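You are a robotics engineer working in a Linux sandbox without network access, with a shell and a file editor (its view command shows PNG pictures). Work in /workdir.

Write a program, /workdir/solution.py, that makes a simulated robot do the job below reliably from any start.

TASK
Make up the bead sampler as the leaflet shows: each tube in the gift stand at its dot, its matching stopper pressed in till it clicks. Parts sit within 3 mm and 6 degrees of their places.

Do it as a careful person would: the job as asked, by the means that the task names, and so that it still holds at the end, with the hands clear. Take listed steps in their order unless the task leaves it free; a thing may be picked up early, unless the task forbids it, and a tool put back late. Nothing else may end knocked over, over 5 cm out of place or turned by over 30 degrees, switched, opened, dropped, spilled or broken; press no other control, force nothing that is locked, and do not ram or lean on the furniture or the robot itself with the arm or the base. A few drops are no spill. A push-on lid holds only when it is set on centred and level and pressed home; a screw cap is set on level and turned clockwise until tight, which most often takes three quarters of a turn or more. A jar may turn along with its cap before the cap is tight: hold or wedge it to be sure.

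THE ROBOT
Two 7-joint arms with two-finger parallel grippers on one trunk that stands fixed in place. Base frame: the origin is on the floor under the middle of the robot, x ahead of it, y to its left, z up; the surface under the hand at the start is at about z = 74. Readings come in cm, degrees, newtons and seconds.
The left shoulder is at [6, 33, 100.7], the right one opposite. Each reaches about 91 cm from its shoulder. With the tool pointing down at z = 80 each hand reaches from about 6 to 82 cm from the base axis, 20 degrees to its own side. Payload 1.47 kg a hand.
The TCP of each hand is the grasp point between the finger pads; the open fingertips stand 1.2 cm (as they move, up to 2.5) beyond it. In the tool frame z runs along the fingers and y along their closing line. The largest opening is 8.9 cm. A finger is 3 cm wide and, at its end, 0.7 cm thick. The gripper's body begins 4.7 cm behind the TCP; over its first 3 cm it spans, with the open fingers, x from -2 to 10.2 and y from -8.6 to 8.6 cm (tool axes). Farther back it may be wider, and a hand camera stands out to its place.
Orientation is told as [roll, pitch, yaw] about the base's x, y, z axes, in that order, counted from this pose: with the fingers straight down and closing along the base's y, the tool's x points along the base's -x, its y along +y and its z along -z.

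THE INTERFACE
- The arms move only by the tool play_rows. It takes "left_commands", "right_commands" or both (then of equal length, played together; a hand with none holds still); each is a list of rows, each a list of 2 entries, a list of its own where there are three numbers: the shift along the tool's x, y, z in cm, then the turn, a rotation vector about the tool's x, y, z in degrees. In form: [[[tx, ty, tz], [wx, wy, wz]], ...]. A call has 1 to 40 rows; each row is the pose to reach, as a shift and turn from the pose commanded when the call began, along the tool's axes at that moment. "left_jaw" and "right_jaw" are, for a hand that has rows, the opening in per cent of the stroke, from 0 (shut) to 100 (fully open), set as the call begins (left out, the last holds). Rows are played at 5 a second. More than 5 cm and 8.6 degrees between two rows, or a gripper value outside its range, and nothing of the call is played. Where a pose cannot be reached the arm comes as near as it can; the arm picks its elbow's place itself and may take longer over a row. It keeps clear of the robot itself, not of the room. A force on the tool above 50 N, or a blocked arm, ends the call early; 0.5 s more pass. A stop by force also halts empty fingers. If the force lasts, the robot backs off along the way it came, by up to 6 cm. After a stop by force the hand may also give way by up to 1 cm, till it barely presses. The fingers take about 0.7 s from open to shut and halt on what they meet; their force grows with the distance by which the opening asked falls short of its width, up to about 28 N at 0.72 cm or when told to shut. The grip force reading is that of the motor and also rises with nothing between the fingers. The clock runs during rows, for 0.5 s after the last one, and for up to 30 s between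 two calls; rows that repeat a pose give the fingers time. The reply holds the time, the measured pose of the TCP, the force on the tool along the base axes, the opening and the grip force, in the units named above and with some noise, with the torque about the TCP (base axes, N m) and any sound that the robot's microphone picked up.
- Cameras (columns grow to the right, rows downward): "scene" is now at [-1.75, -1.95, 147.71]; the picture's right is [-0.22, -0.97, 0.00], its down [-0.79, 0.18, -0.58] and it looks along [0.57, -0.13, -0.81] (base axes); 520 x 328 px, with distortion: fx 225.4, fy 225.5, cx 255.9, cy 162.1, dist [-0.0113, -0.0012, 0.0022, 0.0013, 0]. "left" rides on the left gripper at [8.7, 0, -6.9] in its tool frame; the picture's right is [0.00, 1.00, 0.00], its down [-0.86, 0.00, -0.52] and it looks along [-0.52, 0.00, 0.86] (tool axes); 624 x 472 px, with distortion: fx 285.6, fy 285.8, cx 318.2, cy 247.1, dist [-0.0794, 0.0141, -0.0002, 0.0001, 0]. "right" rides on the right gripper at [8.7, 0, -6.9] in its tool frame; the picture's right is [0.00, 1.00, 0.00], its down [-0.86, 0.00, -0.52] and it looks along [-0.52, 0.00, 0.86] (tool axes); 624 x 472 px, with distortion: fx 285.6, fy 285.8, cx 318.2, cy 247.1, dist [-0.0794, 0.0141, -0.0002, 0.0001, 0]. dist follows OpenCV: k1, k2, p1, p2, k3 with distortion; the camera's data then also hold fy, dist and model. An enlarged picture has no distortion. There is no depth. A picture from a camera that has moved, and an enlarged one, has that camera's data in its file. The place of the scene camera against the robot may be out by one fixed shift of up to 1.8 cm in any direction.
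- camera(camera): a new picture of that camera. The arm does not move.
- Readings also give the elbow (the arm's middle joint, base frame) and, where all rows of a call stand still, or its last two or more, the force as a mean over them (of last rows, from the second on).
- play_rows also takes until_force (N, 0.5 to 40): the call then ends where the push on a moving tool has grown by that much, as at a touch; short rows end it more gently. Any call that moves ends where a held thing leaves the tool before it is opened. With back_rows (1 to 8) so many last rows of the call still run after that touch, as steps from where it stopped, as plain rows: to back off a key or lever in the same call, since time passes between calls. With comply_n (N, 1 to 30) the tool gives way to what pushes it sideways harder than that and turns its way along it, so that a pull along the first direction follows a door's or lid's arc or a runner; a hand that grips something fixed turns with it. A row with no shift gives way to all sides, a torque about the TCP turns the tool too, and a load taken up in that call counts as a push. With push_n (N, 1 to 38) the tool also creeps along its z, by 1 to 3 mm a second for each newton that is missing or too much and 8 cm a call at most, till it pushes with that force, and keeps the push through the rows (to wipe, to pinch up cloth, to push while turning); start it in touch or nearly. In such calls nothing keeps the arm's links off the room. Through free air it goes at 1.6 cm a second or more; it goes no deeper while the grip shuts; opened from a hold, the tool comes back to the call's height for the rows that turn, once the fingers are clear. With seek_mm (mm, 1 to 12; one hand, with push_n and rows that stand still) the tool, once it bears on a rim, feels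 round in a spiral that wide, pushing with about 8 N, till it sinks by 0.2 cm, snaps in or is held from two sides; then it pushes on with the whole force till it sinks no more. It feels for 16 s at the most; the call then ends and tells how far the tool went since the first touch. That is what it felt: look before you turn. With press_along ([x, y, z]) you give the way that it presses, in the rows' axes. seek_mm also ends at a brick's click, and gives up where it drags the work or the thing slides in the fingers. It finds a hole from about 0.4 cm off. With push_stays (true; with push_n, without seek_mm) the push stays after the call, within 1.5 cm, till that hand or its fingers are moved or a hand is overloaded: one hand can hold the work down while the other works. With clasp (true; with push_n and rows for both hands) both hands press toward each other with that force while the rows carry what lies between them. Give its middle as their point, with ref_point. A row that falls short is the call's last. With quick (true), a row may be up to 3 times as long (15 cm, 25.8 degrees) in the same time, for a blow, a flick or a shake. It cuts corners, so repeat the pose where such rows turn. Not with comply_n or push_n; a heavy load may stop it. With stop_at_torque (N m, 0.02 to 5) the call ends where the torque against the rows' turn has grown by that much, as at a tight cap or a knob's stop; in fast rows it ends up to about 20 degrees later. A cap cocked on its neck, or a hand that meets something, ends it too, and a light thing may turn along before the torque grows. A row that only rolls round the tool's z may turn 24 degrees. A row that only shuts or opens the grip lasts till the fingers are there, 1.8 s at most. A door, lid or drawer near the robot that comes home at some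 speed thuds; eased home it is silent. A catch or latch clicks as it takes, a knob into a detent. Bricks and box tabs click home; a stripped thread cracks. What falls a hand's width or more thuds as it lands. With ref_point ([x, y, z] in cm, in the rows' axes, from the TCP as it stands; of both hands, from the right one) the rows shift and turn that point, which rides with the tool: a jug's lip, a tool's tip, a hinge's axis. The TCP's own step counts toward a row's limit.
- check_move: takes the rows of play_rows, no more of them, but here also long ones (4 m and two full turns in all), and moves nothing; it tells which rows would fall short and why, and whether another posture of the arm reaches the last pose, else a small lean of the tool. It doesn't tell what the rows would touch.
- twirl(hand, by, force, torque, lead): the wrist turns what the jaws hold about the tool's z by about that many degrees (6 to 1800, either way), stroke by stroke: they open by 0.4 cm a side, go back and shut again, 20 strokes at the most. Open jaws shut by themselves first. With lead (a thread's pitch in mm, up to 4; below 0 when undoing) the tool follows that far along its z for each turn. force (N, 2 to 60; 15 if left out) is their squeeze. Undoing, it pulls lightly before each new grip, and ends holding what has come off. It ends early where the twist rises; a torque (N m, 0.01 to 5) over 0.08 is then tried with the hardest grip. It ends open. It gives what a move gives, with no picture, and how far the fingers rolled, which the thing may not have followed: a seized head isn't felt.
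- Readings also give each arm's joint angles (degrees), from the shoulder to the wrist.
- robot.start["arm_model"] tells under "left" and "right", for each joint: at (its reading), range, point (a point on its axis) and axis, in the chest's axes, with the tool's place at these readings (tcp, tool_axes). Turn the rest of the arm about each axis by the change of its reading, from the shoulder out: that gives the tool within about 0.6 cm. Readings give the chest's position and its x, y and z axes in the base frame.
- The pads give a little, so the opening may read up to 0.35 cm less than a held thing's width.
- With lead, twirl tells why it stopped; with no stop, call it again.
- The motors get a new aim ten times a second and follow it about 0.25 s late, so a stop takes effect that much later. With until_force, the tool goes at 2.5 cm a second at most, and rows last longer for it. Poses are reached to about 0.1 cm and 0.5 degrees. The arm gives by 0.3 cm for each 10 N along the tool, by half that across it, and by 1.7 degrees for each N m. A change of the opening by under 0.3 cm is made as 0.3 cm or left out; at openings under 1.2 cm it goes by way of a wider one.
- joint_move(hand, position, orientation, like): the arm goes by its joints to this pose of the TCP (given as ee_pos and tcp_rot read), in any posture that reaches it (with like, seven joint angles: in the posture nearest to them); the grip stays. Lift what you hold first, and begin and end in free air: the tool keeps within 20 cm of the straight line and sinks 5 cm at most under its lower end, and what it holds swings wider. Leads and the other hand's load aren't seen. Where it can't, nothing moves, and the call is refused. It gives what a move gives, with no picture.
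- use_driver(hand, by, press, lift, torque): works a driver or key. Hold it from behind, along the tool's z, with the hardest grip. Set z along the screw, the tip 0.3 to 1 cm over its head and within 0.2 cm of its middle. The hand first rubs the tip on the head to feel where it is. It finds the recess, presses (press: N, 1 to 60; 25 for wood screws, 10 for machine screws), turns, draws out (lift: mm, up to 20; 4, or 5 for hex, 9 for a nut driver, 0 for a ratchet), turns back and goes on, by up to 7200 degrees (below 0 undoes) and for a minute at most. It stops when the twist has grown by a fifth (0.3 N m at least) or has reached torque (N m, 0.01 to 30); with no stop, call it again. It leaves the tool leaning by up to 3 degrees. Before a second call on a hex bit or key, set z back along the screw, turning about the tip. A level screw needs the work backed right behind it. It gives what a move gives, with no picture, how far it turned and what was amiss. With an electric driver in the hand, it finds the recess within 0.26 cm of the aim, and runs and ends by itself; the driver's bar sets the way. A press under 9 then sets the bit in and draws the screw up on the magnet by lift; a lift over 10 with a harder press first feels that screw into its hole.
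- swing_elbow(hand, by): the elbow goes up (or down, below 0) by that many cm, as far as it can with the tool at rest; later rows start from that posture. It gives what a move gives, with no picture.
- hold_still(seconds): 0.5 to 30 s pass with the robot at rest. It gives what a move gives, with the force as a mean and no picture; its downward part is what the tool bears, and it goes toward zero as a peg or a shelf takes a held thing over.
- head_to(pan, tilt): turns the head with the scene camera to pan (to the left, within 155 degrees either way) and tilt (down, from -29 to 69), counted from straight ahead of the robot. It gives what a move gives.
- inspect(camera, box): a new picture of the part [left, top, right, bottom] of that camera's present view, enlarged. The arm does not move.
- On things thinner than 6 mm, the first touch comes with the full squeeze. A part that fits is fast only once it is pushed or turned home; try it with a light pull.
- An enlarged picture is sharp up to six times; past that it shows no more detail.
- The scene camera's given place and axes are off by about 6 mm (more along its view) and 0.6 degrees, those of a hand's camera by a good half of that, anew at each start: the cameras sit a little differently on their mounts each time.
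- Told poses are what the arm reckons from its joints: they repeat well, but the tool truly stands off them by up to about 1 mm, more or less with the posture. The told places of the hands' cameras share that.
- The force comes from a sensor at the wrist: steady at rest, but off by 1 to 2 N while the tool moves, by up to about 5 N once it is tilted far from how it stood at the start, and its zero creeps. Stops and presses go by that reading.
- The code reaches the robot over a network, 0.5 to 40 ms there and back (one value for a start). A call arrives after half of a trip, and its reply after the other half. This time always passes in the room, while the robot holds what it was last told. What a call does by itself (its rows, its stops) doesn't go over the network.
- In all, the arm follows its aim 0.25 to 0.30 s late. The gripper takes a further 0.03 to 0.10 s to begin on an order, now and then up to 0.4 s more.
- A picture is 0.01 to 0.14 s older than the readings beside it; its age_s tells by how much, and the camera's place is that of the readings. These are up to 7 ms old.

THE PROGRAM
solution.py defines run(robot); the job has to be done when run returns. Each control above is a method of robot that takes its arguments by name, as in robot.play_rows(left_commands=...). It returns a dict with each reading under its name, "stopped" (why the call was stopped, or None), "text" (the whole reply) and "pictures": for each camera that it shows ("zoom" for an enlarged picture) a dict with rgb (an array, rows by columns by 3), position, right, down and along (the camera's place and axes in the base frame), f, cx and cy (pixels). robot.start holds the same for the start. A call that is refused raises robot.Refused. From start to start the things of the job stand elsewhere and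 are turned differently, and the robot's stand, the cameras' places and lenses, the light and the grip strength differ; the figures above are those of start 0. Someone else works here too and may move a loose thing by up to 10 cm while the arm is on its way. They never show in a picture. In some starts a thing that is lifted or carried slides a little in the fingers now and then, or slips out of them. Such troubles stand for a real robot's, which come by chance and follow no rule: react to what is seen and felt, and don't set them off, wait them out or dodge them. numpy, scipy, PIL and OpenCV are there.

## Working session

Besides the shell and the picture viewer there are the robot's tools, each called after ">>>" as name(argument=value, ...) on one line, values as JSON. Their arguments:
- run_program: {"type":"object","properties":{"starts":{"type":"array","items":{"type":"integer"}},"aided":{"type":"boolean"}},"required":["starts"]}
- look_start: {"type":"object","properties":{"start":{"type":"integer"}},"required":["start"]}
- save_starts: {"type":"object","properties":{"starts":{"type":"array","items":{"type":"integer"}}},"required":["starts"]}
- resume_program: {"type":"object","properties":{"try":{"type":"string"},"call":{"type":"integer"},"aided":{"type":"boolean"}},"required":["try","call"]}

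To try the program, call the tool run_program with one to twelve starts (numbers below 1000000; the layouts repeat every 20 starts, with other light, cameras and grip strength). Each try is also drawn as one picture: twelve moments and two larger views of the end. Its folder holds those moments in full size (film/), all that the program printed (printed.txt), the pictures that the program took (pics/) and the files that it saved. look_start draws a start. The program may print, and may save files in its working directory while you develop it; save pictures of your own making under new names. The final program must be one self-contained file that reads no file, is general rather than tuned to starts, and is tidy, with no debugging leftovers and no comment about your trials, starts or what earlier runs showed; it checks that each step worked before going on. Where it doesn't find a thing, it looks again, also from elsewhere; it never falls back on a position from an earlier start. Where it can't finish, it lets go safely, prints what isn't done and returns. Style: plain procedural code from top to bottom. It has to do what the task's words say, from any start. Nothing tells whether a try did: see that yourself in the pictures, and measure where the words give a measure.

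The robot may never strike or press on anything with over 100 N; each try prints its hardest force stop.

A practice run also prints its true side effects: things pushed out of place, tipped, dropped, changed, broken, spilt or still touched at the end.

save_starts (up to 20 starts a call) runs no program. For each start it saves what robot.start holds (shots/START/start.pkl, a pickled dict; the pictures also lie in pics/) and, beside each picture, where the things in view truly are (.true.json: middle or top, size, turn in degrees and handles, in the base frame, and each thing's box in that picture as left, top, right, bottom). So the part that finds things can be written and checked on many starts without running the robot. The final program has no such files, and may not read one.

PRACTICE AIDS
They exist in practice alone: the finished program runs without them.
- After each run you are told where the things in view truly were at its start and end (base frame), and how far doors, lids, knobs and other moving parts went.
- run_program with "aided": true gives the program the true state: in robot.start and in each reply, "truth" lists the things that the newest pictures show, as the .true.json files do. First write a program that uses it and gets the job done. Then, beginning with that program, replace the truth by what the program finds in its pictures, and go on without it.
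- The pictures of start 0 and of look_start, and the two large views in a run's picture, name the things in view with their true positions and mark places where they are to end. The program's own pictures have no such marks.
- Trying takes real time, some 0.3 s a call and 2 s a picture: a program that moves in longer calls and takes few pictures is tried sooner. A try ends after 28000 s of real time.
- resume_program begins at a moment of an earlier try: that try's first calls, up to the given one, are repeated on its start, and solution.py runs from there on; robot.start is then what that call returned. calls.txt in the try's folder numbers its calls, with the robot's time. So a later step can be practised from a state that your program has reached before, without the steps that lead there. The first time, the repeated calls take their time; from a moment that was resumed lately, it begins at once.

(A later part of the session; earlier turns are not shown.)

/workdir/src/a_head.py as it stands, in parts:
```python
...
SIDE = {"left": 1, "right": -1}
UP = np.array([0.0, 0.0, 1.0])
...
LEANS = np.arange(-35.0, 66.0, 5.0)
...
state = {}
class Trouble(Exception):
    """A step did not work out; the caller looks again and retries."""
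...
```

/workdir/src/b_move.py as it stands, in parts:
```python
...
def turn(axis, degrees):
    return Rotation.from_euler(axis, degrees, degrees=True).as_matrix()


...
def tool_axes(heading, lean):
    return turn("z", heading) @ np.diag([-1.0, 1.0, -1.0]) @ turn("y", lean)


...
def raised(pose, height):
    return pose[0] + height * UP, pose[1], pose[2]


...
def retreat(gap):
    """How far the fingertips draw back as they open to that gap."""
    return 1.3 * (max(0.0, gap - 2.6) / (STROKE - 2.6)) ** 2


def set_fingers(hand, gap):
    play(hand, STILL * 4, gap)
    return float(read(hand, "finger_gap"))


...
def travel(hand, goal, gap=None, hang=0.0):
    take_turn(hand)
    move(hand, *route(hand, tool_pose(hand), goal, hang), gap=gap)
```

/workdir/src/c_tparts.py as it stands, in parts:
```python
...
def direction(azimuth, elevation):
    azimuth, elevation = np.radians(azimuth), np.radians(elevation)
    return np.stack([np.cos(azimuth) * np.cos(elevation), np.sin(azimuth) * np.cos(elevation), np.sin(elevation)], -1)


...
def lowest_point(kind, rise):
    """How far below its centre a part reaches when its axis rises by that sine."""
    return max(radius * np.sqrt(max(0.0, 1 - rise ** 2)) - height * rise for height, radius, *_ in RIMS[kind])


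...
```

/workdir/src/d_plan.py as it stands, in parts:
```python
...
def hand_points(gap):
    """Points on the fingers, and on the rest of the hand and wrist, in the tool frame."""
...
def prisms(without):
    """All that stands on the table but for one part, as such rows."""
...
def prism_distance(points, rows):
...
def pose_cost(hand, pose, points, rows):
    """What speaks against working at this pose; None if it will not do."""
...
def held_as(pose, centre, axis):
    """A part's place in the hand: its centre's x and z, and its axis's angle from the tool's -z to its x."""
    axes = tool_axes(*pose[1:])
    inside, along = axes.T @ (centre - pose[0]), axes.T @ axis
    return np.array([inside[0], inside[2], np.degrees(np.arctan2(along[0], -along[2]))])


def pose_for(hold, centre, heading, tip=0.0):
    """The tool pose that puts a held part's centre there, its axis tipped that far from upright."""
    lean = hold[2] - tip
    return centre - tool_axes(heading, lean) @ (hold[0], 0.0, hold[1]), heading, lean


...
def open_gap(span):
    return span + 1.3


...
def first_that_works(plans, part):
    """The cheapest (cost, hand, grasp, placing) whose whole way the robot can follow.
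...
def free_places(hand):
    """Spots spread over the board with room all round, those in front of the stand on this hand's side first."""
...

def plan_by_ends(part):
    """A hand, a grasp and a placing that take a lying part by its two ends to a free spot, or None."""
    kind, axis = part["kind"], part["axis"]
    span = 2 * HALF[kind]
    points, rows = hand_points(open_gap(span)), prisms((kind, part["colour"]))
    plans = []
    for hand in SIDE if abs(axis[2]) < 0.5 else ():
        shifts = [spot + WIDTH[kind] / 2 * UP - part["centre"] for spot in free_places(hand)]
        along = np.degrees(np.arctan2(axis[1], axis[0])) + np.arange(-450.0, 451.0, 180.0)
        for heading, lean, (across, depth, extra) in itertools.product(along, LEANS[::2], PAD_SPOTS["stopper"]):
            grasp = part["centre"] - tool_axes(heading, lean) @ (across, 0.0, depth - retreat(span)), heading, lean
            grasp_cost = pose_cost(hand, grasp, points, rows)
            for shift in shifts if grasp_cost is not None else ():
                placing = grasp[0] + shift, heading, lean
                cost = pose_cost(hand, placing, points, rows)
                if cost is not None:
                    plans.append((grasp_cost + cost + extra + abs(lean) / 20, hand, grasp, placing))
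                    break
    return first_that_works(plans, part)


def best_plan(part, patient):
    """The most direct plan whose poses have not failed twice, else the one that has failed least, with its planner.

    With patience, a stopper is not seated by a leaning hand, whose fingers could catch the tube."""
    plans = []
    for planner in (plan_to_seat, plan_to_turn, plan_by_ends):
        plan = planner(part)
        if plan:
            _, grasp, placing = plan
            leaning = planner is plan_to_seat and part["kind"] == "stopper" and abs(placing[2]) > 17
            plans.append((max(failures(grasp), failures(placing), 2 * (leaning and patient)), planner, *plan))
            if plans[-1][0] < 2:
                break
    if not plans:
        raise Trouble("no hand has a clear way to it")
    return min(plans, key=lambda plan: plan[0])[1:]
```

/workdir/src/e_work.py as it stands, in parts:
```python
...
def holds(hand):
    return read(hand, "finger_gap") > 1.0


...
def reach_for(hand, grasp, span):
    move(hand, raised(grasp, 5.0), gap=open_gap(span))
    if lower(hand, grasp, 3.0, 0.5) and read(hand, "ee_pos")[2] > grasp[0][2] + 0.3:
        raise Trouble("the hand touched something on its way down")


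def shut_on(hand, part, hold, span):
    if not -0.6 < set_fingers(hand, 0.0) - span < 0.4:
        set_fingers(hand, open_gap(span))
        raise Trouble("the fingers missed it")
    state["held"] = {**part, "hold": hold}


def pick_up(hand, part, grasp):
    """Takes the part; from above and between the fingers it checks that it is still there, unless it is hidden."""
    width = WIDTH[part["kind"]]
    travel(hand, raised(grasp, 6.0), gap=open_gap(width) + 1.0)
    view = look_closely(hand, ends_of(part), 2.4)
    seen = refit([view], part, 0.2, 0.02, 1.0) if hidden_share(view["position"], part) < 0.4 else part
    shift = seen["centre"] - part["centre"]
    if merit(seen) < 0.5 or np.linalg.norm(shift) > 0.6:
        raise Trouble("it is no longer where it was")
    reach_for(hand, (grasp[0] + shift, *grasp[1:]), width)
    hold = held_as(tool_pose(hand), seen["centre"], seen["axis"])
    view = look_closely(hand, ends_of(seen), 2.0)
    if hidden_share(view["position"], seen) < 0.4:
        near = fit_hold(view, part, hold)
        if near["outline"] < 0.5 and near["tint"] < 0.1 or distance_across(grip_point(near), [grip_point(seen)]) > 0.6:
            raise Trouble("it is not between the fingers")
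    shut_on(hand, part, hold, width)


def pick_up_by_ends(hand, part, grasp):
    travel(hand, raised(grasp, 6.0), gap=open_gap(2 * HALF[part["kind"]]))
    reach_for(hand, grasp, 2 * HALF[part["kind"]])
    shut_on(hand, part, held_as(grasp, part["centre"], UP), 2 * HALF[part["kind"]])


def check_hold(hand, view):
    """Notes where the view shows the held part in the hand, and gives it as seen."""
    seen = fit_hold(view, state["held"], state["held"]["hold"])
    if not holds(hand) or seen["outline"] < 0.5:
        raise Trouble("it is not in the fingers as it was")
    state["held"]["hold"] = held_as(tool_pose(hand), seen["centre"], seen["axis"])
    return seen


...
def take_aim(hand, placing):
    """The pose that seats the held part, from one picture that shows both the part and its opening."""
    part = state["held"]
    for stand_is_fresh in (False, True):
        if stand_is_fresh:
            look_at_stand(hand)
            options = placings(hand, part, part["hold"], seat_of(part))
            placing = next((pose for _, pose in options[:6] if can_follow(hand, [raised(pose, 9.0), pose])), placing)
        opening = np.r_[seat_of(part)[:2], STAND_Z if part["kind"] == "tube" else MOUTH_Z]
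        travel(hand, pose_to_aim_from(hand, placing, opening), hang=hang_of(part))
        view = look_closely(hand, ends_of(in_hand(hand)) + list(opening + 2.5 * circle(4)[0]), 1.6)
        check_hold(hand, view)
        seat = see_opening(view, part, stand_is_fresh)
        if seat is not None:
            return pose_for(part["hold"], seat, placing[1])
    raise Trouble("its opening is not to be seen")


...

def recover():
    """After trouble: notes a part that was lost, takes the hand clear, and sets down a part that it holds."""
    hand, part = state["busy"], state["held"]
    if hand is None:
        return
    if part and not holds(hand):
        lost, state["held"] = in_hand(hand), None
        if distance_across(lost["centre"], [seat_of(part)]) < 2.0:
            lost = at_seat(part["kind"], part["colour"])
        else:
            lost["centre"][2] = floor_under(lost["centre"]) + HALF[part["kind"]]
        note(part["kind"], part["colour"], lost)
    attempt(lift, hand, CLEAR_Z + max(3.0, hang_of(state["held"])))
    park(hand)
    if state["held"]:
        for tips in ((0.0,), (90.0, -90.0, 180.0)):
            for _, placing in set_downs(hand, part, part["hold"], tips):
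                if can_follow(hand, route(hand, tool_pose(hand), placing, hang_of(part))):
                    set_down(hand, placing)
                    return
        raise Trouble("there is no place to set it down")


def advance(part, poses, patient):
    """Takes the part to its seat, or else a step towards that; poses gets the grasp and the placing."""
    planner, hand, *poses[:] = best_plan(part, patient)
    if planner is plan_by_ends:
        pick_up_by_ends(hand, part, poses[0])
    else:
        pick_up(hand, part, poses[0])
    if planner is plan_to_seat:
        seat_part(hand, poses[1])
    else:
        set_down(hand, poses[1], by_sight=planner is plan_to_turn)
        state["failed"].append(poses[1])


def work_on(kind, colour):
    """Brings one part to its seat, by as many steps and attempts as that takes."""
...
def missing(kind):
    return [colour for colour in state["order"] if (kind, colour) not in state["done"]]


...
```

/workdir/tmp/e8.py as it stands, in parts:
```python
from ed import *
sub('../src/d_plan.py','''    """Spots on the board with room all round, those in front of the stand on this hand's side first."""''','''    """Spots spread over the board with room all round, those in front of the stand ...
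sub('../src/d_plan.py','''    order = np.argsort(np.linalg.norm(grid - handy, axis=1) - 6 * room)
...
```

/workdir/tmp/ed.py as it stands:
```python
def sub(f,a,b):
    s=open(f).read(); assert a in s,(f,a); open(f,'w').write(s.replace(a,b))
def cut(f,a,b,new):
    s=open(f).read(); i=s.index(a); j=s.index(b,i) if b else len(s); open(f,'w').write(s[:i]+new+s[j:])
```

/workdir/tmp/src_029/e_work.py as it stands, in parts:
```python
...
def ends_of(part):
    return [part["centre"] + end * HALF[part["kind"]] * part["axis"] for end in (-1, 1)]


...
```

```bash
cd /workdir/tmp; cp -r ../src src_033; cat > e9.py <<'E'
from ed import *
D,W='../src/d_plan.py','../src/e_work.py'
cut(D,'def plan_by_ends(part):','def best_plan','''def span_of(part, heading):
    """The part's width along the closing line of a hand at that heading."""
    rise = part["axis"] @ direction(heading + 90.0, 0.0)
    return lowest_point(part["kind"], rise) + lowest_point(part["kind"], -rise)


def odd_grasps(hand, part):
    """Clear grasps of a part anywhere on its body and on the pads, as (cost, pose), the best first."""
    kind, axis = part["kind"], part["axis"]
    rows, found = prisms((kind, part["colour"])), []
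    along = np.degrees(np.arctan2(axis[1], axis[0]))
    for turned in range(-450, 451, 90 if kind == "tube" else 30):
        heading, span = along + turned, span_of(part, along + turned)
        points = hand_points(open_gap(span))
        places = (0.0, -2.4, 2.4) if kind == "tube" and turned % 180 == 0 else (0.0,)
        for place, lean, across in itertools.product(places, LEANS[1::2], (0.0, 0.6, -0.6, 1.1, -1.1)):
            point = part["centre"] + place * axis
            pose = point - tool_axes(heading, lean) @ (across, 0.0, 2.1 - retreat(span)), heading, lean
            cost = pose_cost(hand, pose, points, rows)
            if cost is not None:
                found.append((cost + abs(across) + abs(lean) / 20 + 1.5 * (turned % 90 > 0), pose))
    return sorted(found, key=lambda option: option[0])


def plan_to_shift(part):
    """A hand, a grasp and a placing that take a part out of a corner to a free spot, just as it lies; or None."""
    rows, plans = prisms((part["kind"], part["colour"])), []
    for hand in SIDE:
        centres = np.array(free_places(hand)) + (lowest_point(part["kind"], part["axis"][2]) + 0.1) * UP
        for grasp_cost, grasp in odd_grasps(hand, part)[:12]:
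            points = hand_points(open_gap(span_of(part, grasp[1])))
            for rank, centre in enumerate(centres):
                placing = grasp[0] + centre - part["centre"], *grasp[1:]
                cost = pose_cost(hand, placing, points, rows)
                room = prism_distance(np.array(ends_of({**part, "centre": centre})), rows)
                if cost is not None and room > 2.0:
                    plans.append((grasp_cost + cost + rank / 4, hand, grasp, placing))
    return first_that_works(plans, part)


''')
sub(D,'plan_to_turn, plan_by_ends)','plan_to_turn, plan_to_shift)')
cut(W,'def shut_on(','def pick_up(','')
sub(W,'''    shut_on(hand, part, hold, width)
''','''    if not -0.6 < set_fingers(hand, 0.0) - width < 0.4:
        set_fingers(hand, open_gap(width))
        raise Trouble("the fingers missed it")
    state["held"] = {**part, "hold": hold}
''')
cut(W,'def pick_up_by_ends(','def check_hold','''def pick_up_anyhow(hand, part, grasp):
    """Takes the part by an odd grasp, in which it may turn."""
    span = span_of(part, grasp[1])
    travel(hand, raised(grasp, 6.0), gap=open_gap(span))
    reach_for(hand, grasp, span)
    set_fingers(hand, 0.0)
    if not holds(hand):
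        raise Trouble("the fingers missed it")
    state["held"] = {**part, "hold": held_as(grasp, part["centre"], UP)}


''')
sub(W,'''    if planner is plan_by_ends:
        pick_up_by_ends(hand''','''    if planner is plan_to_shift:
        pick_up_anyhow(hand''')
sub(W,'''            return pose_for(part["hold"], seat, placing[1])
    raise''','''            return pose_for(part["hold"], seat, placing[1])
    state["done"].discard(("tube", part["colour"]))
    raise''')
sub(W,'''                recover()
            part = locate''','''                recover()
            if kind == "stopper" and colour in missing("tube"):
                work_on("tube", colour)
                if colour in missing("tube"):
                    return
            part = locate''')
sub('../src/z_dev.py','plan_by_ends','plan_to_shift')
E
python3 e9.py && (cd ..; sh build.sh); OMP_NUM_THREADS=1 timeout 550 python3 t25.py '[11,17,23,26,49,55,106,108,125,133,136,143,165,171,196,8]'
```

```text
ok 11 (55, -2) tube [ 2.69 17.17 76.31] [-0.17  0.99  0.  ] ['shif0', 'seat65'] 4s
ok 17 (45, -7) stopper [-0.36 12.77 76.4 ] [-0.09 -1.    0.  ] ['shif0', 'turn65', 'seat0'] 9s
ok 26 (50, -12) tube [-0.28 14.76 76.31] [ 0.88 -0.47  0.  ] ['shif0', 'seat65'] 3s
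ok 23 (65, -7) stopper [16.44 -6.93 75.16] [-0.37 -0.84  0.41] ['shif30', 'turn51', 'seat9'] 9s
BAD 55 (65, -7) stopper [10.15  2.44 76.4 ] [ 0.69 -0.73  0.  ] ['NONE'] 1s
ok 106 (50, -12) tube [-0.38 15.22 76.31] [0.83 0.55 0.  ] ['shif0', 'seat-30'] 3s
BAD 108 (55, 3) tube [ 7.14 35.3  75.11] [-0.94 -0.34  0.  ] ['NONE'] 1s
ok 125 (55, -12) tube [-3.69 16.24 76.31] [-0.69  0.72  0.  ] ['shif0', 'seat-24'] 3s
ok 133 (55, -12) stopper [  7.87 -10.23  76.36] [ 0.64 -0.65  0.41] ['shif0', 'turn51', 'seat0'] 6s
BAD 136 (45, -2) tube [ 2.25 22.32 76.31] [-0.18  0.98  0.  ] ['NONE'] 3s
BAD 143 (65, -7) tube [-1.73 14.16 76.31] [-0.45 -0.89  0.  ] ['NONE'] 2s
BAD 49 (45, -7) stopper [ -0.11 -34.39  75.05] [-0. -0. -1.] ['shif10', 'turn62', 'turn65', 'seat0'] 31s
BAD 165 (55, -12) stopper [-3.24 12.52 76.4 ] [0.74 0.68 0.  ] ['shif0', 'turn0', 'turn65', 'seat0'] 10s
ok 171 (55, -2) tube [-0.24 15.17 76.31] [-0.85  0.52  0.  ] ['shif0', 'seat-35'] 2s
ok 8 (45, -2) tube [ 8.88 -0.72 76.31] [-0.02  1.    0.  ] ['shif0', 'seat65'] 3s
ok 196 (55, 3) stopper [-3.02 -4.77 76.36] [ 0.44 -0.8   0.41] ['shif10', 'turn51', 'seat0'] 7s
Counter({('tube', 2, 'seat'): 6, ('stopper', 3, 'seat'): 4, ('tube', 1, 'NONE'): 3, ('stopper', 4, 'seat'): 2, ('stopper', 1, 'NONE'): 1}) 6.163236201375001
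```

>>> run_program(starts=[206,217,208,211,218,207], aided=true)

```text
start 206: the program ran to its end; ended at 462 s after 289 calls; force stops 0; side effects: none; picture: runs/034_start206/film.png
truly, at the start (base frame, cm): red bead tube middle [71.5, 16.5, 79.2], turned -90.0 degrees; orange bead tube middle [52.2, 15.9, 78.9], turned 124.0 degrees; yellow bead tube middle [56.4, 9.3, 78.9], turned 71.0 degrees; green bead tube middle [67.8, 9.6, 78.9], turned 28.0 degrees; blue bead tube middle [71.5, 22.0, 79.2], turned -90.0 degrees; red stopper middle [54.3, -33.9, 76.2], turned 142.0 degrees; orange stopper middle [67.8, -21.8, 76.2], turned -109.0 degrees; yellow stopper middle [67.0, -30.0, 76.2], turned -90.0 degrees; green stopper middle [69.5, -42.7, 75.0], turned -12.0 degrees; blue stopper middle [59.4, -17.8, 76.2], turned -102.0 degrees; cream project board middle [65.0, -7.0, 75.8], turned -90.0 degrees; walnut gift stand middle [67.5, -7.0, 77.0], turned -90.0 degrees
truly, at the end (base frame, cm): red bead tube middle [67.9, 1.5, 79.7], turned -120.0 degrees; orange bead tube middle [67.9, -2.7, 79.7], turned 138.0 degrees; yellow bead tube middle [67.9, -6.9, 79.7], turned 70.0 degrees; green bead tube middle [67.9, -11.1, 79.7], turned 73.0 degrees; blue bead tube middle [67.9, -15.4, 79.7], turned -89.0 degrees; red stopper middle [67.9, 1.5, 83.7], turned 126.0 degrees; orange stopper middle [67.9, -2.7, 83.7], turned -110.0 degrees; yellow stopper middle [67.9, -6.9, 83.7], turned -91.0 degrees; green stopper middle [67.9, -11.1, 83.7], turned -11.0 degrees; blue stopper middle [67.9, -15.4, 83.7], turned -72.0 degrees

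start 217: the program ran to its end; ended at 446 s after 288 calls; force stops 0; side effects: none; picture: runs/034_start217/film.png
truly, at the start (base frame, cm): red bead tube middle [71.5, 16.5, 79.2], turned -90.0 degrees; orange bead tube middle [62.4, 26.9, 78.9], turned 10.0 degrees; yellow bead tube middle [62.8, 9.8, 78.9], turned 39.0 degrees; green bead tube middle [71.5, 11.0, 79.2], turned -90.0 degrees; blue bead tube middle [71.1, 28.7, 77.7], turned 129.0 degrees; red stopper middle [57.8, -34.4, 76.2], turned 119.0 degrees; orange stopper middle [72.7, -25.3, 76.2], turned -109.0 degrees; yellow stopper middle [64.4, -30.9, 76.2], turned 64.0 degrees; green stopper middle [71.3, -37.1, 76.2], turned -5.0 degrees; blue stopper middle [57.7, -19.0, 76.2], turned -46.0 degrees
truly, at the end (base frame, cm): red bead tube middle [67.9, 1.3, 79.7], turned -121.0 degrees; orange bead tube middle [67.9, -2.8, 79.7], turned 26.0 degrees; yellow bead tube middle [67.9, -7.0, 79.7], turned 68.0 degrees; green bead tube middle [67.9, -11.2, 79.7], turned -91.0 degrees; blue bead tube middle [67.9, -15.4, 79.7], turned 128.0 degrees; red stopper middle [67.9, 1.3, 83.7], turned 104.0 degrees; orange stopper middle [67.9, -2.8, 83.7], turned -64.0 degrees; yellow stopper middle [67.9, -7.0, 83.7], turned 63.0 degrees; green stopper middle [67.9, -11.2, 83.7], turned -6.0 degrees; blue stopper middle [67.9, -15.4, 83.7], turned -46.0 degrees

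start 208: the program ran to its end; ended at 448 s after 294 calls; force stops 0; side effects: none; picture: runs/034_start208/film.png
truly, at the start (base frame, cm): red bead tube middle [61.5, 26.5, 79.2], turned -90.0 degrees; orange bead tube middle [53.0, 29.2, 79.2], turned -90.0 degrees; yellow bead tube middle [45.5, 25.1, 78.9], turned 90.0 degrees; green bead tube middle [61.5, 21.0, 79.2], turned -90.0 degrees; blue bead tube middle [61.5, 32.0, 79.2], turned -90.0 degrees; red stopper middle [49.3, -29.3, 76.2], turned 31.0 degrees; orange stopper middle [55.4, -13.6, 76.2], turned -59.0 degrees; yellow stopper middle [57.0, -20.0, 76.2], turned -90.0 degrees; green stopper middle [59.9, -34.4, 75.0], turned -16.0 degrees; blue stopper middle [48.6, -16.1, 76.2], turned -173.0 degrees; walnut gift stand middle [57.5, 3.0, 77.0], turned -90.0 degrees; cream project board middle [55.0, 3.0, 75.8], turned -90.0 degrees
truly, at the end (base frame, cm): red bead tube middle [57.9, 11.3, 79.7], turned -91.0 degrees; orange bead tube middle [57.8, 7.1, 79.7], turned -91.0 degrees; yellow bead tube middle [57.8, 3.0, 79.7], turned 89.0 degrees; green bead tube middle [57.8, -1.2, 79.7], turned -90.0 degrees; blue bead tube middle [57.7, -5.5, 79.7], turned -91.0 degrees; red stopper middle [57.9, 11.3, 83.7], turned 30.0 degrees; orange stopper middle [57.8, 7.1, 83.7], turned -75.0 degrees; yellow stopper middle [57.8, 3.0, 83.7], turned -98.0 degrees; green stopper middle [57.8, -1.2, 83.7], turned -16.0 degrees; blue stopper middle [57.7, -5.5, 83.7], turned -173.0 degrees

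start 211: the program ran to its end; ended at 415 s after 270 calls; force stops 0; side effects: none; picture: runs/034_start211/film.png
truly, at the start (base frame, cm): red bead tube middle [64.8, 25.0, 78.9], turned -162.0 degrees; orange bead tube middle [52.1, 33.1, 78.9], turned 115.0 degrees; yellow bead tube middle [45.5, 25.8, 78.9], turned -173.0 degrees; green bead tube middle [64.6, 18.4, 78.9], turned -58.0 degrees; blue bead tube middle [64.3, 38.7, 77.7], turned -158.0 degrees; red stopper middle [44.6, -22.9, 76.2], turned -119.0 degrees; orange stopper middle [62.4, -16.7, 76.2], turned 155.0 degrees; yellow stopper middle [54.8, -18.4, 76.2], turned 82.0 degrees; green stopper middle [59.7, -25.0, 76.2], turned 135.0 degrees; blue stopper middle [41.1, -12.7, 76.2], turned 169.0 degrees; cream project board middle [55.0, 3.0, 75.8], turned -90.0 degrees; walnut gift stand middle [57.5, 3.0, 77.0], turned -90.0 degrees
truly, at the end (base frame, cm): red bead tube middle [57.9, 11.3, 79.7], turned -164.0 degrees; orange bead tube middle [57.9, 7.1, 79.7], turned 143.0 degrees; yellow bead tube middle [57.9, 2.9, 79.7], turned -173.0 degrees; green bead tube middle [57.9, -1.2, 79.7], turned -57.0 degrees; blue bead tube middle [57.9, -5.4, 79.7], turned -157.0 degrees; red stopper middle [57.9, 11.3, 83.7], turned -119.0 degrees; orange stopper middle [57.9, 7.1, 83.7], turned 154.0 degrees; yellow stopper middle [57.9, 2.9, 83.7], turned 82.0 degrees; green stopper middle [57.9, -1.2, 83.7], turned 134.0 degrees; blue stopper middle [57.9, -5.4, 83.7], turned 170.0 degrees

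start 218: the program ran to its end; ended at 439 s after 299 calls; force stops 0; side effects: none; picture: runs/034_start218/film.png
truly, at the start (base frame, cm): red bead tube middle [56.5, 26.5, 79.2], turned -90.0 degrees; orange bead tube middle [40.6, 26.9, 78.9], turned 97.0 degrees; yellow bead tube middle [42.2, 19.3, 78.9], turned 142.0 degrees; green bead tube middle [56.5, 21.0, 79.2], turned -90.0 degrees; blue bead tube middle [56.5, 32.0, 79.2], turned -90.0 degrees; red stopper middle [41.2, -26.5, 76.2], turned -149.0 degrees; orange stopper middle [48.5, -19.1, 76.2], turned -116.0 degrees; yellow stopper middle [54.5, -20.9, 76.2], turned -106.0 degrees; green stopper middle [57.9, -25.3, 76.2], turned -74.0 degrees; blue stopper middle [36.4, -13.1, 76.2], turned -133.0 degrees; walnut gift stand middle [52.5, 3.0, 77.0], turned -90.0 degrees; cream project board middle [50.0, 3.0, 75.8], turned -90.0 degrees
truly, at the end (base frame, cm): red bead tube middle [53.0, 11.3, 79.7], turned -91.0 degrees; orange bead tube middle [53.0, 7.1, 79.7], turned 96.0 degrees; yellow bead tube middle [52.9, 2.9, 79.7], turned 142.0 degrees; green bead tube middle [53.0, -1.2, 79.7], turned -91.0 degrees; blue bead tube middle [53.0, -5.4, 79.7], turned -90.0 degrees; red stopper middle [53.0, 11.3, 83.7], turned -150.0 degrees; orange stopper middle [53.0, 7.1, 83.7], turned -117.0 degrees; yellow stopper middle [52.9, 2.9, 83.7], turned -97.0 degrees; green stopper middle [53.0, -1.2, 83.7], turned -74.0 degrees; blue stopper middle [53.0, -5.4, 83.7], turned -134.0 degrees

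start 207: the program ran to its end; ended at 458 s after 296 calls; force stops 0; side effects: none; picture: runs/034_start207/film.png
truly, at the start (base frame, cm): red bead tube middle [71.5, 11.5, 79.2], turned -90.0 degrees; orange bead tube middle [58.2, 18.8, 78.9], turned 6.0 degrees; yellow bead tube middle [60.1, 5.1, 78.9], turned -71.0 degrees; green bead tube middle [74.7, 7.7, 78.9], turned 166.0 degrees; blue bead tube middle [69.8, 23.3, 77.7], turned 110.0 degrees; red stopper middle [56.4, -37.3, 76.2], turned 35.0 degrees; orange stopper middle [73.4, -30.0, 76.2], turned -94.0 degrees; yellow stopper middle [66.5, -32.3, 76.2], turned 84.0 degrees; blue stopper middle [58.8, -27.0, 76.2], turned -170.0 degrees; walnut gift stand middle [67.5, -12.0, 77.0], turned -90.0 degrees; cream project board middle [65.0, -12.0, 75.8], turned -90.0 degrees
truly, at the end (base frame, cm): red bead tube middle [67.9, -3.6, 79.7], turned -106.0 degrees; orange bead tube middle [67.9, -7.9, 79.7], turned 21.0 degrees; yellow bead tube middle [67.9, -12.0, 79.7], turned -73.0 degrees; green bead tube middle [67.9, -16.2, 79.7], turned 166.0 degrees; blue bead tube middle [67.8, -20.5, 79.7], turned 124.0 degrees; red stopper middle [67.9, -3.6, 83.7], turned 19.0 degrees; orange stopper middle [67.9, -7.9, 83.7], turned -95.0 degrees; yellow stopper middle [67.9, -12.0, 83.7], turned 83.0 degrees; green stopper middle [67.9, -16.2, 83.7], turned 99.0 degrees; blue stopper middle [67.8, -20.5, 83.7], turned -170.0 degrees
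```

```bash
cd /workdir; ls runs/034_start206; cat tmp/sum2.sh; sh tmp/sum2.sh 034; df -h /workdir | tail -1; du -sh runs
```

```text
calls.txt
film
film.png
fits.pkl
joints.txt
log.pkl
pics
printed.txt
solution.py
cd /workdir; for d in runs/$1_*; do echo "== $d"; grep -v '^ *$' $d/printed.txt | grep -v '^ ' | sed 's/; the commanded.*//; s/the \(left\|right\) hand stopped: stopped in //' | cut -c1-150 | grep -v 'test drop' | sed 's/^DROP (.\([a-z]*\).,..\([a-z]*\).*/d:\2 \1/' | uniq -c | awk '{printf "%s;", $0}' | tr -s ' '; echo; done
== runs/034_start206
 1 The bead sampler is made up.; 1 cpu 67 mem 461;
== runs/034_start207
 1 The bead sampler is made up.; 1 cpu 61 mem 464;
== runs/034_start208
 1 The yellow stopper: it is not between the fingers.; 1 The bead sampler is made up.; 1 cpu 68 mem 466;
== runs/034_start211
 1 The bead sampler is made up.; 1 cpu 64 mem 506;
== runs/034_start217
 1 The bead sampler is made up.; 1 cpu 59 mem 461;
== runs/034_start218
 1 The yellow stopper: it is not between the fingers.; 1 The bead sampler is made up.; 1 cpu 54 mem 462;
/dev/vda        252G  4.7G   77G   6% /
3.3G	runs
```

>>> run_program(starts=[200,201,202,203,204,205], aided=true)

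```text
start 200: the program ran to its end; ended at 439 s after 291 calls; force stops 0; side effects: none; picture: runs/035_start200/film.png
truly, at the start (base frame, cm): red bead tube middle [53.0, 12.7, 78.9], turned 47.0 degrees; orange bead tube middle [49.6, 21.9, 78.9], turned 4.0 degrees; yellow bead tube middle [42.6, 8.9, 78.9], turned -55.0 degrees; green bead tube middle [56.5, 6.0, 79.2], turned -90.0 degrees; blue bead tube middle [58.2, 20.8, 78.9], turned -30.0 degrees; red stopper middle [42.6, -36.7, 76.2], turned -99.0 degrees; orange stopper middle [60.0, -23.1, 76.2], turned 119.0 degrees; yellow stopper middle [50.5, -32.3, 76.2], turned 127.0 degrees; green stopper middle [58.6, -37.5, 76.2], turned -156.0 degrees; blue stopper middle [44.2, -25.3, 76.2], turned -36.0 degrees; walnut gift stand middle [52.5, -12.0, 77.0], turned -90.0 degrees; cream project board middle [50.0, -12.0, 75.8], turned -90.0 degrees; leaflet middle [77.6, -20.4, 87.3], turned -90.0 degrees
truly, at the end (base frame, cm): red bead tube middle [52.9, -3.6, 79.7], turned 47.0 degrees; orange bead tube middle [52.9, -7.8, 79.7], turned 3.0 degrees; yellow bead tube middle [52.9, -12.1, 79.7], turned -56.0 degrees; green bead tube middle [52.9, -16.2, 79.7], turned -90.0 degrees; blue bead tube middle [52.9, -20.4, 79.7], turned 1.0 degrees; red stopper middle [52.9, -3.6, 83.7], turned -100.0 degrees; orange stopper middle [52.9, -7.8, 83.7], turned -167.0 degrees; yellow stopper middle [52.9, -12.1, 83.7], turned 132.0 degrees; green stopper middle [52.9, -16.2, 83.7], turned -156.0 degrees; blue stopper middle [52.9, -20.4, 83.7], turned -35.0 degrees

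start 201: the program ran to its end; ended at 410 s after 269 calls; force stops 0; side effects: none; picture: runs/035_start201/film.png
truly, at the start (base frame, cm): red bead tube middle [61.5, 21.5, 79.2], turned -90.0 degrees; orange bead tube middle [47.1, 26.8, 78.9], turned 61.0 degrees; yellow bead tube middle [50.9, 13.3, 78.9], turned 42.0 degrees; green bead tube middle [61.5, 16.0, 79.2], turned -90.0 degrees; blue bead tube middle [61.5, 27.0, 79.2], turned -90.0 degrees; red stopper middle [51.0, -27.3, 76.2], turned -46.0 degrees; orange stopper middle [63.7, -20.8, 76.2], turned 59.0 degrees; yellow stopper middle [57.0, -25.0, 76.2], turned -90.0 degrees; green stopper middle [61.4, -27.3, 76.2], turned -54.0 degrees; blue stopper middle [43.1, -15.4, 76.2], turned 112.0 degrees; walnut gift stand middle [57.5, -2.0, 77.0], turned -90.0 degrees; cream project board middle [55.0, -2.0, 75.8], turned -90.0 degrees
truly, at the end (base frame, cm): red bead tube middle [58.0, 6.4, 79.7], turned -91.0 degrees; orange bead tube middle [58.0, 2.3, 79.7], turned 61.0 degrees; yellow bead tube middle [58.0, -2.0, 79.7], turned 42.0 degrees; green bead tube middle [58.0, -6.2, 79.7], turned -91.0 degrees; blue bead tube middle [58.0, -10.4, 79.7], turned -88.0 degrees; red stopper middle [58.0, 6.4, 83.7], turned -47.0 degrees; orange stopper middle [58.0, 2.3, 83.7], turned 63.0 degrees; yellow stopper middle [58.0, -2.0, 83.7], turned -95.0 degrees; green stopper middle [58.0, -6.2, 83.7], turned -54.0 degrees; blue stopper middle [58.0, -10.4, 83.7], turned 114.0 degrees

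start 202: the program ran to its end; ended at 406 s after 272 calls; force stops 0; side effects: none; picture: runs/035_start202/film.png
truly, at the start (base frame, cm): red bead tube middle [61.5, 21.5, 79.2], turned -90.0 degrees; orange bead tube middle [51.8, 31.8, 78.9], turned 110.0 degrees; yellow bead tube middle [47.4, 22.1, 78.9], turned 116.0 degrees; green bead tube middle [58.2, 16.3, 78.9], turned 28.0 degrees; blue bead tube middle [65.1, 30.4, 78.9], turned -132.0 degrees; red stopper middle [48.8, -27.0, 76.2], turned -157.0 degrees; orange stopper middle [64.7, -10.1, 76.2], turned -128.0 degrees; yellow stopper middle [56.0, -23.5, 76.2], turned 86.0 degrees; green stopper middle [65.0, -28.3, 76.2], turned -52.0 degrees; blue stopper middle [46.7, -19.9, 76.2], turned -69.0 degrees; walnut gift stand middle [57.5, -2.0, 77.0], turned -90.0 degrees; cream project board middle [55.0, -2.0, 75.8], turned -90.0 degrees
truly, at the end (base frame, cm): red bead tube middle [57.9, 6.4, 79.7], turned -89.0 degrees; orange bead tube middle [57.9, 2.2, 79.7], turned 109.0 degrees; yellow bead tube middle [57.9, -2.0, 79.7], turned 112.0 degrees; green bead tube middle [57.9, -6.2, 79.7], turned 28.0 degrees; blue bead tube middle [57.9, -10.4, 79.7], turned -134.0 degrees; red stopper middle [57.9, 6.4, 83.7], turned -156.0 degrees; orange stopper middle [57.9, 2.2, 83.7], turned -54.0 degrees; yellow stopper middle [57.9, -2.0, 83.7], turned 84.0 degrees; green stopper middle [57.9, -6.2, 83.7], turned -52.0 degrees; blue stopper middle [57.9, -10.4, 83.7], turned -63.0 degrees

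start 203: the program ran to its end; ended at 428 s after 294 calls; force stops 0; side effects: none; picture: runs/035_start203/film.png
truly, at the start (base frame, cm): red bead tube middle [51.5, 21.5, 79.2], turned -90.0 degrees; orange bead tube middle [33.8, 26.8, 78.9], turned 175.0 degrees; yellow bead tube middle [32.5, 21.0, 78.9], turned 11.0 degrees; green bead tube middle [51.5, 16.0, 79.2], turned -90.0 degrees; blue bead tube middle [53.8, 30.3, 78.9], turned -100.0 degrees; red stopper middle [34.4, -27.7, 76.2], turned 0.0 degrees; orange stopper middle [51.0, -20.0, 76.2], turned -90.0 degrees; yellow stopper middle [47.0, -25.0, 76.2], turned -90.0 degrees; green stopper middle [49.1, -33.5, 76.2], turned -80.0 degrees; blue stopper middle [37.4, -12.5, 76.2], turned 79.0 degrees; leaflet middle [71.8, -13.5, 87.3], turned -89.0 degrees; walnut gift stand middle [47.5, -2.0, 77.0], turned -90.0 degrees; cream project board middle [45.0, -2.0, 75.8], turned -90.0 degrees
truly, at the end (base frame, cm): red bead tube middle [47.9, 6.4, 79.7], turned -91.0 degrees; orange bead tube middle [47.9, 2.1, 79.7], turned 175.0 degrees; yellow bead tube middle [47.9, -2.0, 79.7], turned 11.0 degrees; green bead tube middle [47.9, -6.2, 79.7], turned -90.0 degrees; blue bead tube middle [47.9, -10.4, 79.7], turned -115.0 degrees; red stopper middle [47.9, 6.4, 83.7], turned 0.0 degrees; orange stopper middle [47.9, 2.1, 83.7], turned -84.0 degrees; yellow stopper middle [47.9, -2.0, 83.7], turned -90.0 degrees; green stopper middle [47.9, -6.2, 83.7], turned -80.0 degrees; blue stopper middle [47.9, -10.4, 83.7], turned 80.0 degrees

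start 204: the program ran to its end; ended at 400 s after 268 calls; force stops 0; side effects: none; picture: runs/035_start204/film.png
truly, at the start (base frame, cm): red bead tube middle [61.5, 16.5, 79.2], turned -90.0 degrees; orange bead tube middle [47.4, 17.5, 78.9], turned 162.0 degrees; yellow bead tube middle [45.0, 12.7, 78.9], turned 53.0 degrees; green bead tube middle [58.9, 8.1, 78.9], turned -17.0 degrees; blue bead tube middle [64.3, 26.5, 78.9], turned 93.0 degrees; red stopper middle [46.9, -35.2, 76.2], turned -76.0 degrees; orange stopper middle [60.7, -26.3, 76.2], turned 85.0 degrees; yellow stopper middle [57.0, -30.0, 76.2], turned -90.0 degrees; green stopper middle [59.3, -39.2, 76.2], turned -32.0 degrees; blue stopper middle [47.9, -22.9, 76.2], turned -70.0 degrees; walnut gift stand middle [57.5, -7.0, 77.0], turned -90.0 degrees; cream project board middle [55.0, -7.0, 75.8], turned -90.0 degrees
truly, at the end (base frame, cm): red bead tube middle [57.9, 1.4, 79.7], turned -91.0 degrees; orange bead tube middle [57.9, -2.8, 79.7], turned 167.0 degrees; yellow bead tube middle [57.9, -7.0, 79.7], turned 53.0 degrees; green bead tube middle [57.9, -11.2, 79.7], turned -17.0 degrees; blue bead tube middle [57.9, -15.4, 79.7], turned 129.0 degrees; red stopper middle [57.9, 1.4, 83.7], turned -78.0 degrees; orange stopper middle [57.9, -2.8, 83.7], turned 85.0 degrees; yellow stopper middle [57.9, -7.0, 83.7], turned -90.0 degrees; green stopper middle [57.9, -11.2, 83.7], turned -30.0 degrees; blue stopper middle [57.9, -15.4, 83.7], turned -70.0 degrees

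start 205: the program ran to its end; ended at 413 s after 278 calls; force stops 0; side effects: none; picture: runs/035_start205/film.png
truly, at the start (base frame, cm): red bead tube middle [51.5, 16.5, 79.2], turned -90.0 degrees; orange bead tube middle [35.2, 21.6, 78.9], turned 57.0 degrees; yellow bead tube middle [37.9, 8.6, 78.9], turned -81.0 degrees; green bead tube middle [51.5, 11.0, 79.2], turned -90.0 degrees; blue bead tube middle [51.5, 22.0, 79.2], turned -90.0 degrees; red stopper middle [34.6, -36.1, 76.2], turned 162.0 degrees; orange stopper middle [48.3, -24.2, 76.2], turned 35.0 degrees; yellow stopper middle [46.0, -29.8, 76.2], turned 149.0 degrees; green stopper middle [54.2, -31.8, 76.2], turned 44.0 degrees; blue stopper middle [44.1, -25.4, 76.2], turned -90.0 degrees; walnut gift stand middle [47.5, -7.0, 77.0], turned -90.0 degrees; cream project board middle [45.0, -7.0, 75.8], turned -90.0 degrees
truly, at the end (base frame, cm): red bead tube middle [47.9, 1.3, 79.7], turned -89.0 degrees; orange bead tube middle [47.9, -2.9, 79.7], turned 56.0 degrees; yellow bead tube middle [47.8, -7.1, 79.7], turned -81.0 degrees; green bead tube middle [47.8, -11.3, 79.7], turned -90.0 degrees; blue bead tube middle [47.8, -15.5, 79.7], turned -90.0 degrees; red stopper middle [47.9, 1.3, 83.7], turned 161.0 degrees; orange stopper middle [47.9, -2.9, 83.7], turned 80.0 degrees; yellow stopper middle [47.8, -7.1, 83.7], turned 150.0 degrees; green stopper middle [47.8, -11.3, 83.7], turned 45.0 degrees; blue stopper middle [47.8, -15.5, 83.7], turned -90.0 degrees
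```

```bash
cd /workdir; sh tmp/sum2.sh 035; for s in 208 218; do grep -B5 -A5 'not between' runs/034_start$s/printed.txt | cut -c1-220; echo; done
```

```text
== runs/035_start200
 1 The yellow stopper: it is not between the fingers.; 1 The bead sampler is made up.; 1 cpu 58 mem 462;
== runs/035_start201
 1 The bead sampler is made up.; 1 cpu 95 mem 536;
== runs/035_start202
 1 The bead sampler is made up.; 1 cpu 48 mem 461;
== runs/035_start203
 1 The orange stopper: it is no longer where it was.; 1 The bead sampler is made up.; 1 cpu 54 mem 463;
== runs/035_start204
 1 The bead sampler is made up.; 1 cpu 51 mem 465;
== runs/035_start205
 1 The bead sampler is made up.; 1 cpu 49 mem 461;
  #191 285s look_into yellow stopper [ 57.02 -20.06  76.27] ax[0. 0. 1.] o0.84 t0.98 m1.09 TRUE ([57.0, -20.0, 76.2], 0) [0.6]
  #192 285s plan_to_seat (right, ([ 57.02 -20.06  78.52], -90.00, 0.00), ([57.95  2.94 85.9 ], -90.00, 0.00)) [1.3]
  #194 290s refit pick_up yellow stopper [ 56.96 -20.11  76.28] ax[0. 0. 1.] o0.83 t0.98 m1.08 [0.1]
  #196 294s lower False [-0.06  0.02  0.  ] F[ 0.   0.  -0.1] [0.0]
  #197 294s fit_hold [ 0.    2.25 -0.4 ] -> [ 0.02  2.62 -0.03] y-0.13 o0.06 [0.2]
The yellow stopper: it is not between the fingers.
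  #204 305s closest_fit yellow stopper [ 57.68 -20.14  76.25] ax[0. 0. 1.] o0.05 t0.00 m0.00 [2.9]
  #204 305s look_into None TRUE ([52.7, -12.2, 76.2], 0) [2.9]
  #212 320s search_views yellow stopper [ 52.64 -12.3   76.2 ] ax[0. 0. 1.] o0.89 t0.30 m0.66 [13.4]
  #216 340s look_into yellow stopper [ 52.74 -12.27  76.28] ax[0. 0. 1.] o0.84 t0.98 m1.08 TRUE ([52.7, -12.2, 76.2], 0) [0.7]
  #217 340s plan_to_seat (right, ([ 52.74 -12.27  78.53], -90.00, 0.00), ([57.95  2.94 85.9 ], -90.00, 0.00)) [3.3]

  #197 292s look_into yellow stopper [ 54.45 -20.92  76.32] ax[0. 0. 1.] o0.84 t0.98 m1.09 TRUE ([54.5, -20.9, 76.2], 0) [0.5]
  #198 292s plan_to_seat (right, ([ 54.45 -20.92  78.57], -90.00, 0.00), ([52.92  2.95 85.9 ], -90.00, 0.00)) [1.7]
  #200 297s refit pick_up yellow stopper [ 54.43 -20.93  76.32] ax[0. 0. 1.] o0.83 t0.98 m1.08 [0.1]
  #202 300s lower False [ 0.03  0.03 -0.02] F[0.5 0.  0.1] [0.0]
  #203 300s fit_hold [-0.03  2.23  0.  ] -> [-0.01  2.58 -1.58] y0.18 o0.12 [0.2]
The yellow stopper: it is not between the fingers.
  #210 312s closest_fit yellow stopper [ 54.19 -22.26  75.79] ax[0. 0. 1.] o0.11 t0.00 m0.00 [2.9]
  #210 312s look_into None TRUE ([47.2, -20.0, 76.2], 0) [2.9]
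  #218 327s search_views yellow stopper [ 47.17 -20.    76.24] ax[0. 0. 1.] o0.92 t0.96 m1.22 [0.7]
  #222 334s look_into yellow stopper [ 47.14 -20.06  76.31] ax[0. 0. 1.] o0.86 t0.98 m1.13 TRUE ([47.2, -20.0, 76.2], 0) [0.6]
  #223 334s plan_to_seat (right, ([ 47.14 -20.06  78.56], -90.00, 0.00), ([52.92  2.95 85.9 ], -90.00, 0.00)) [2.7]
```

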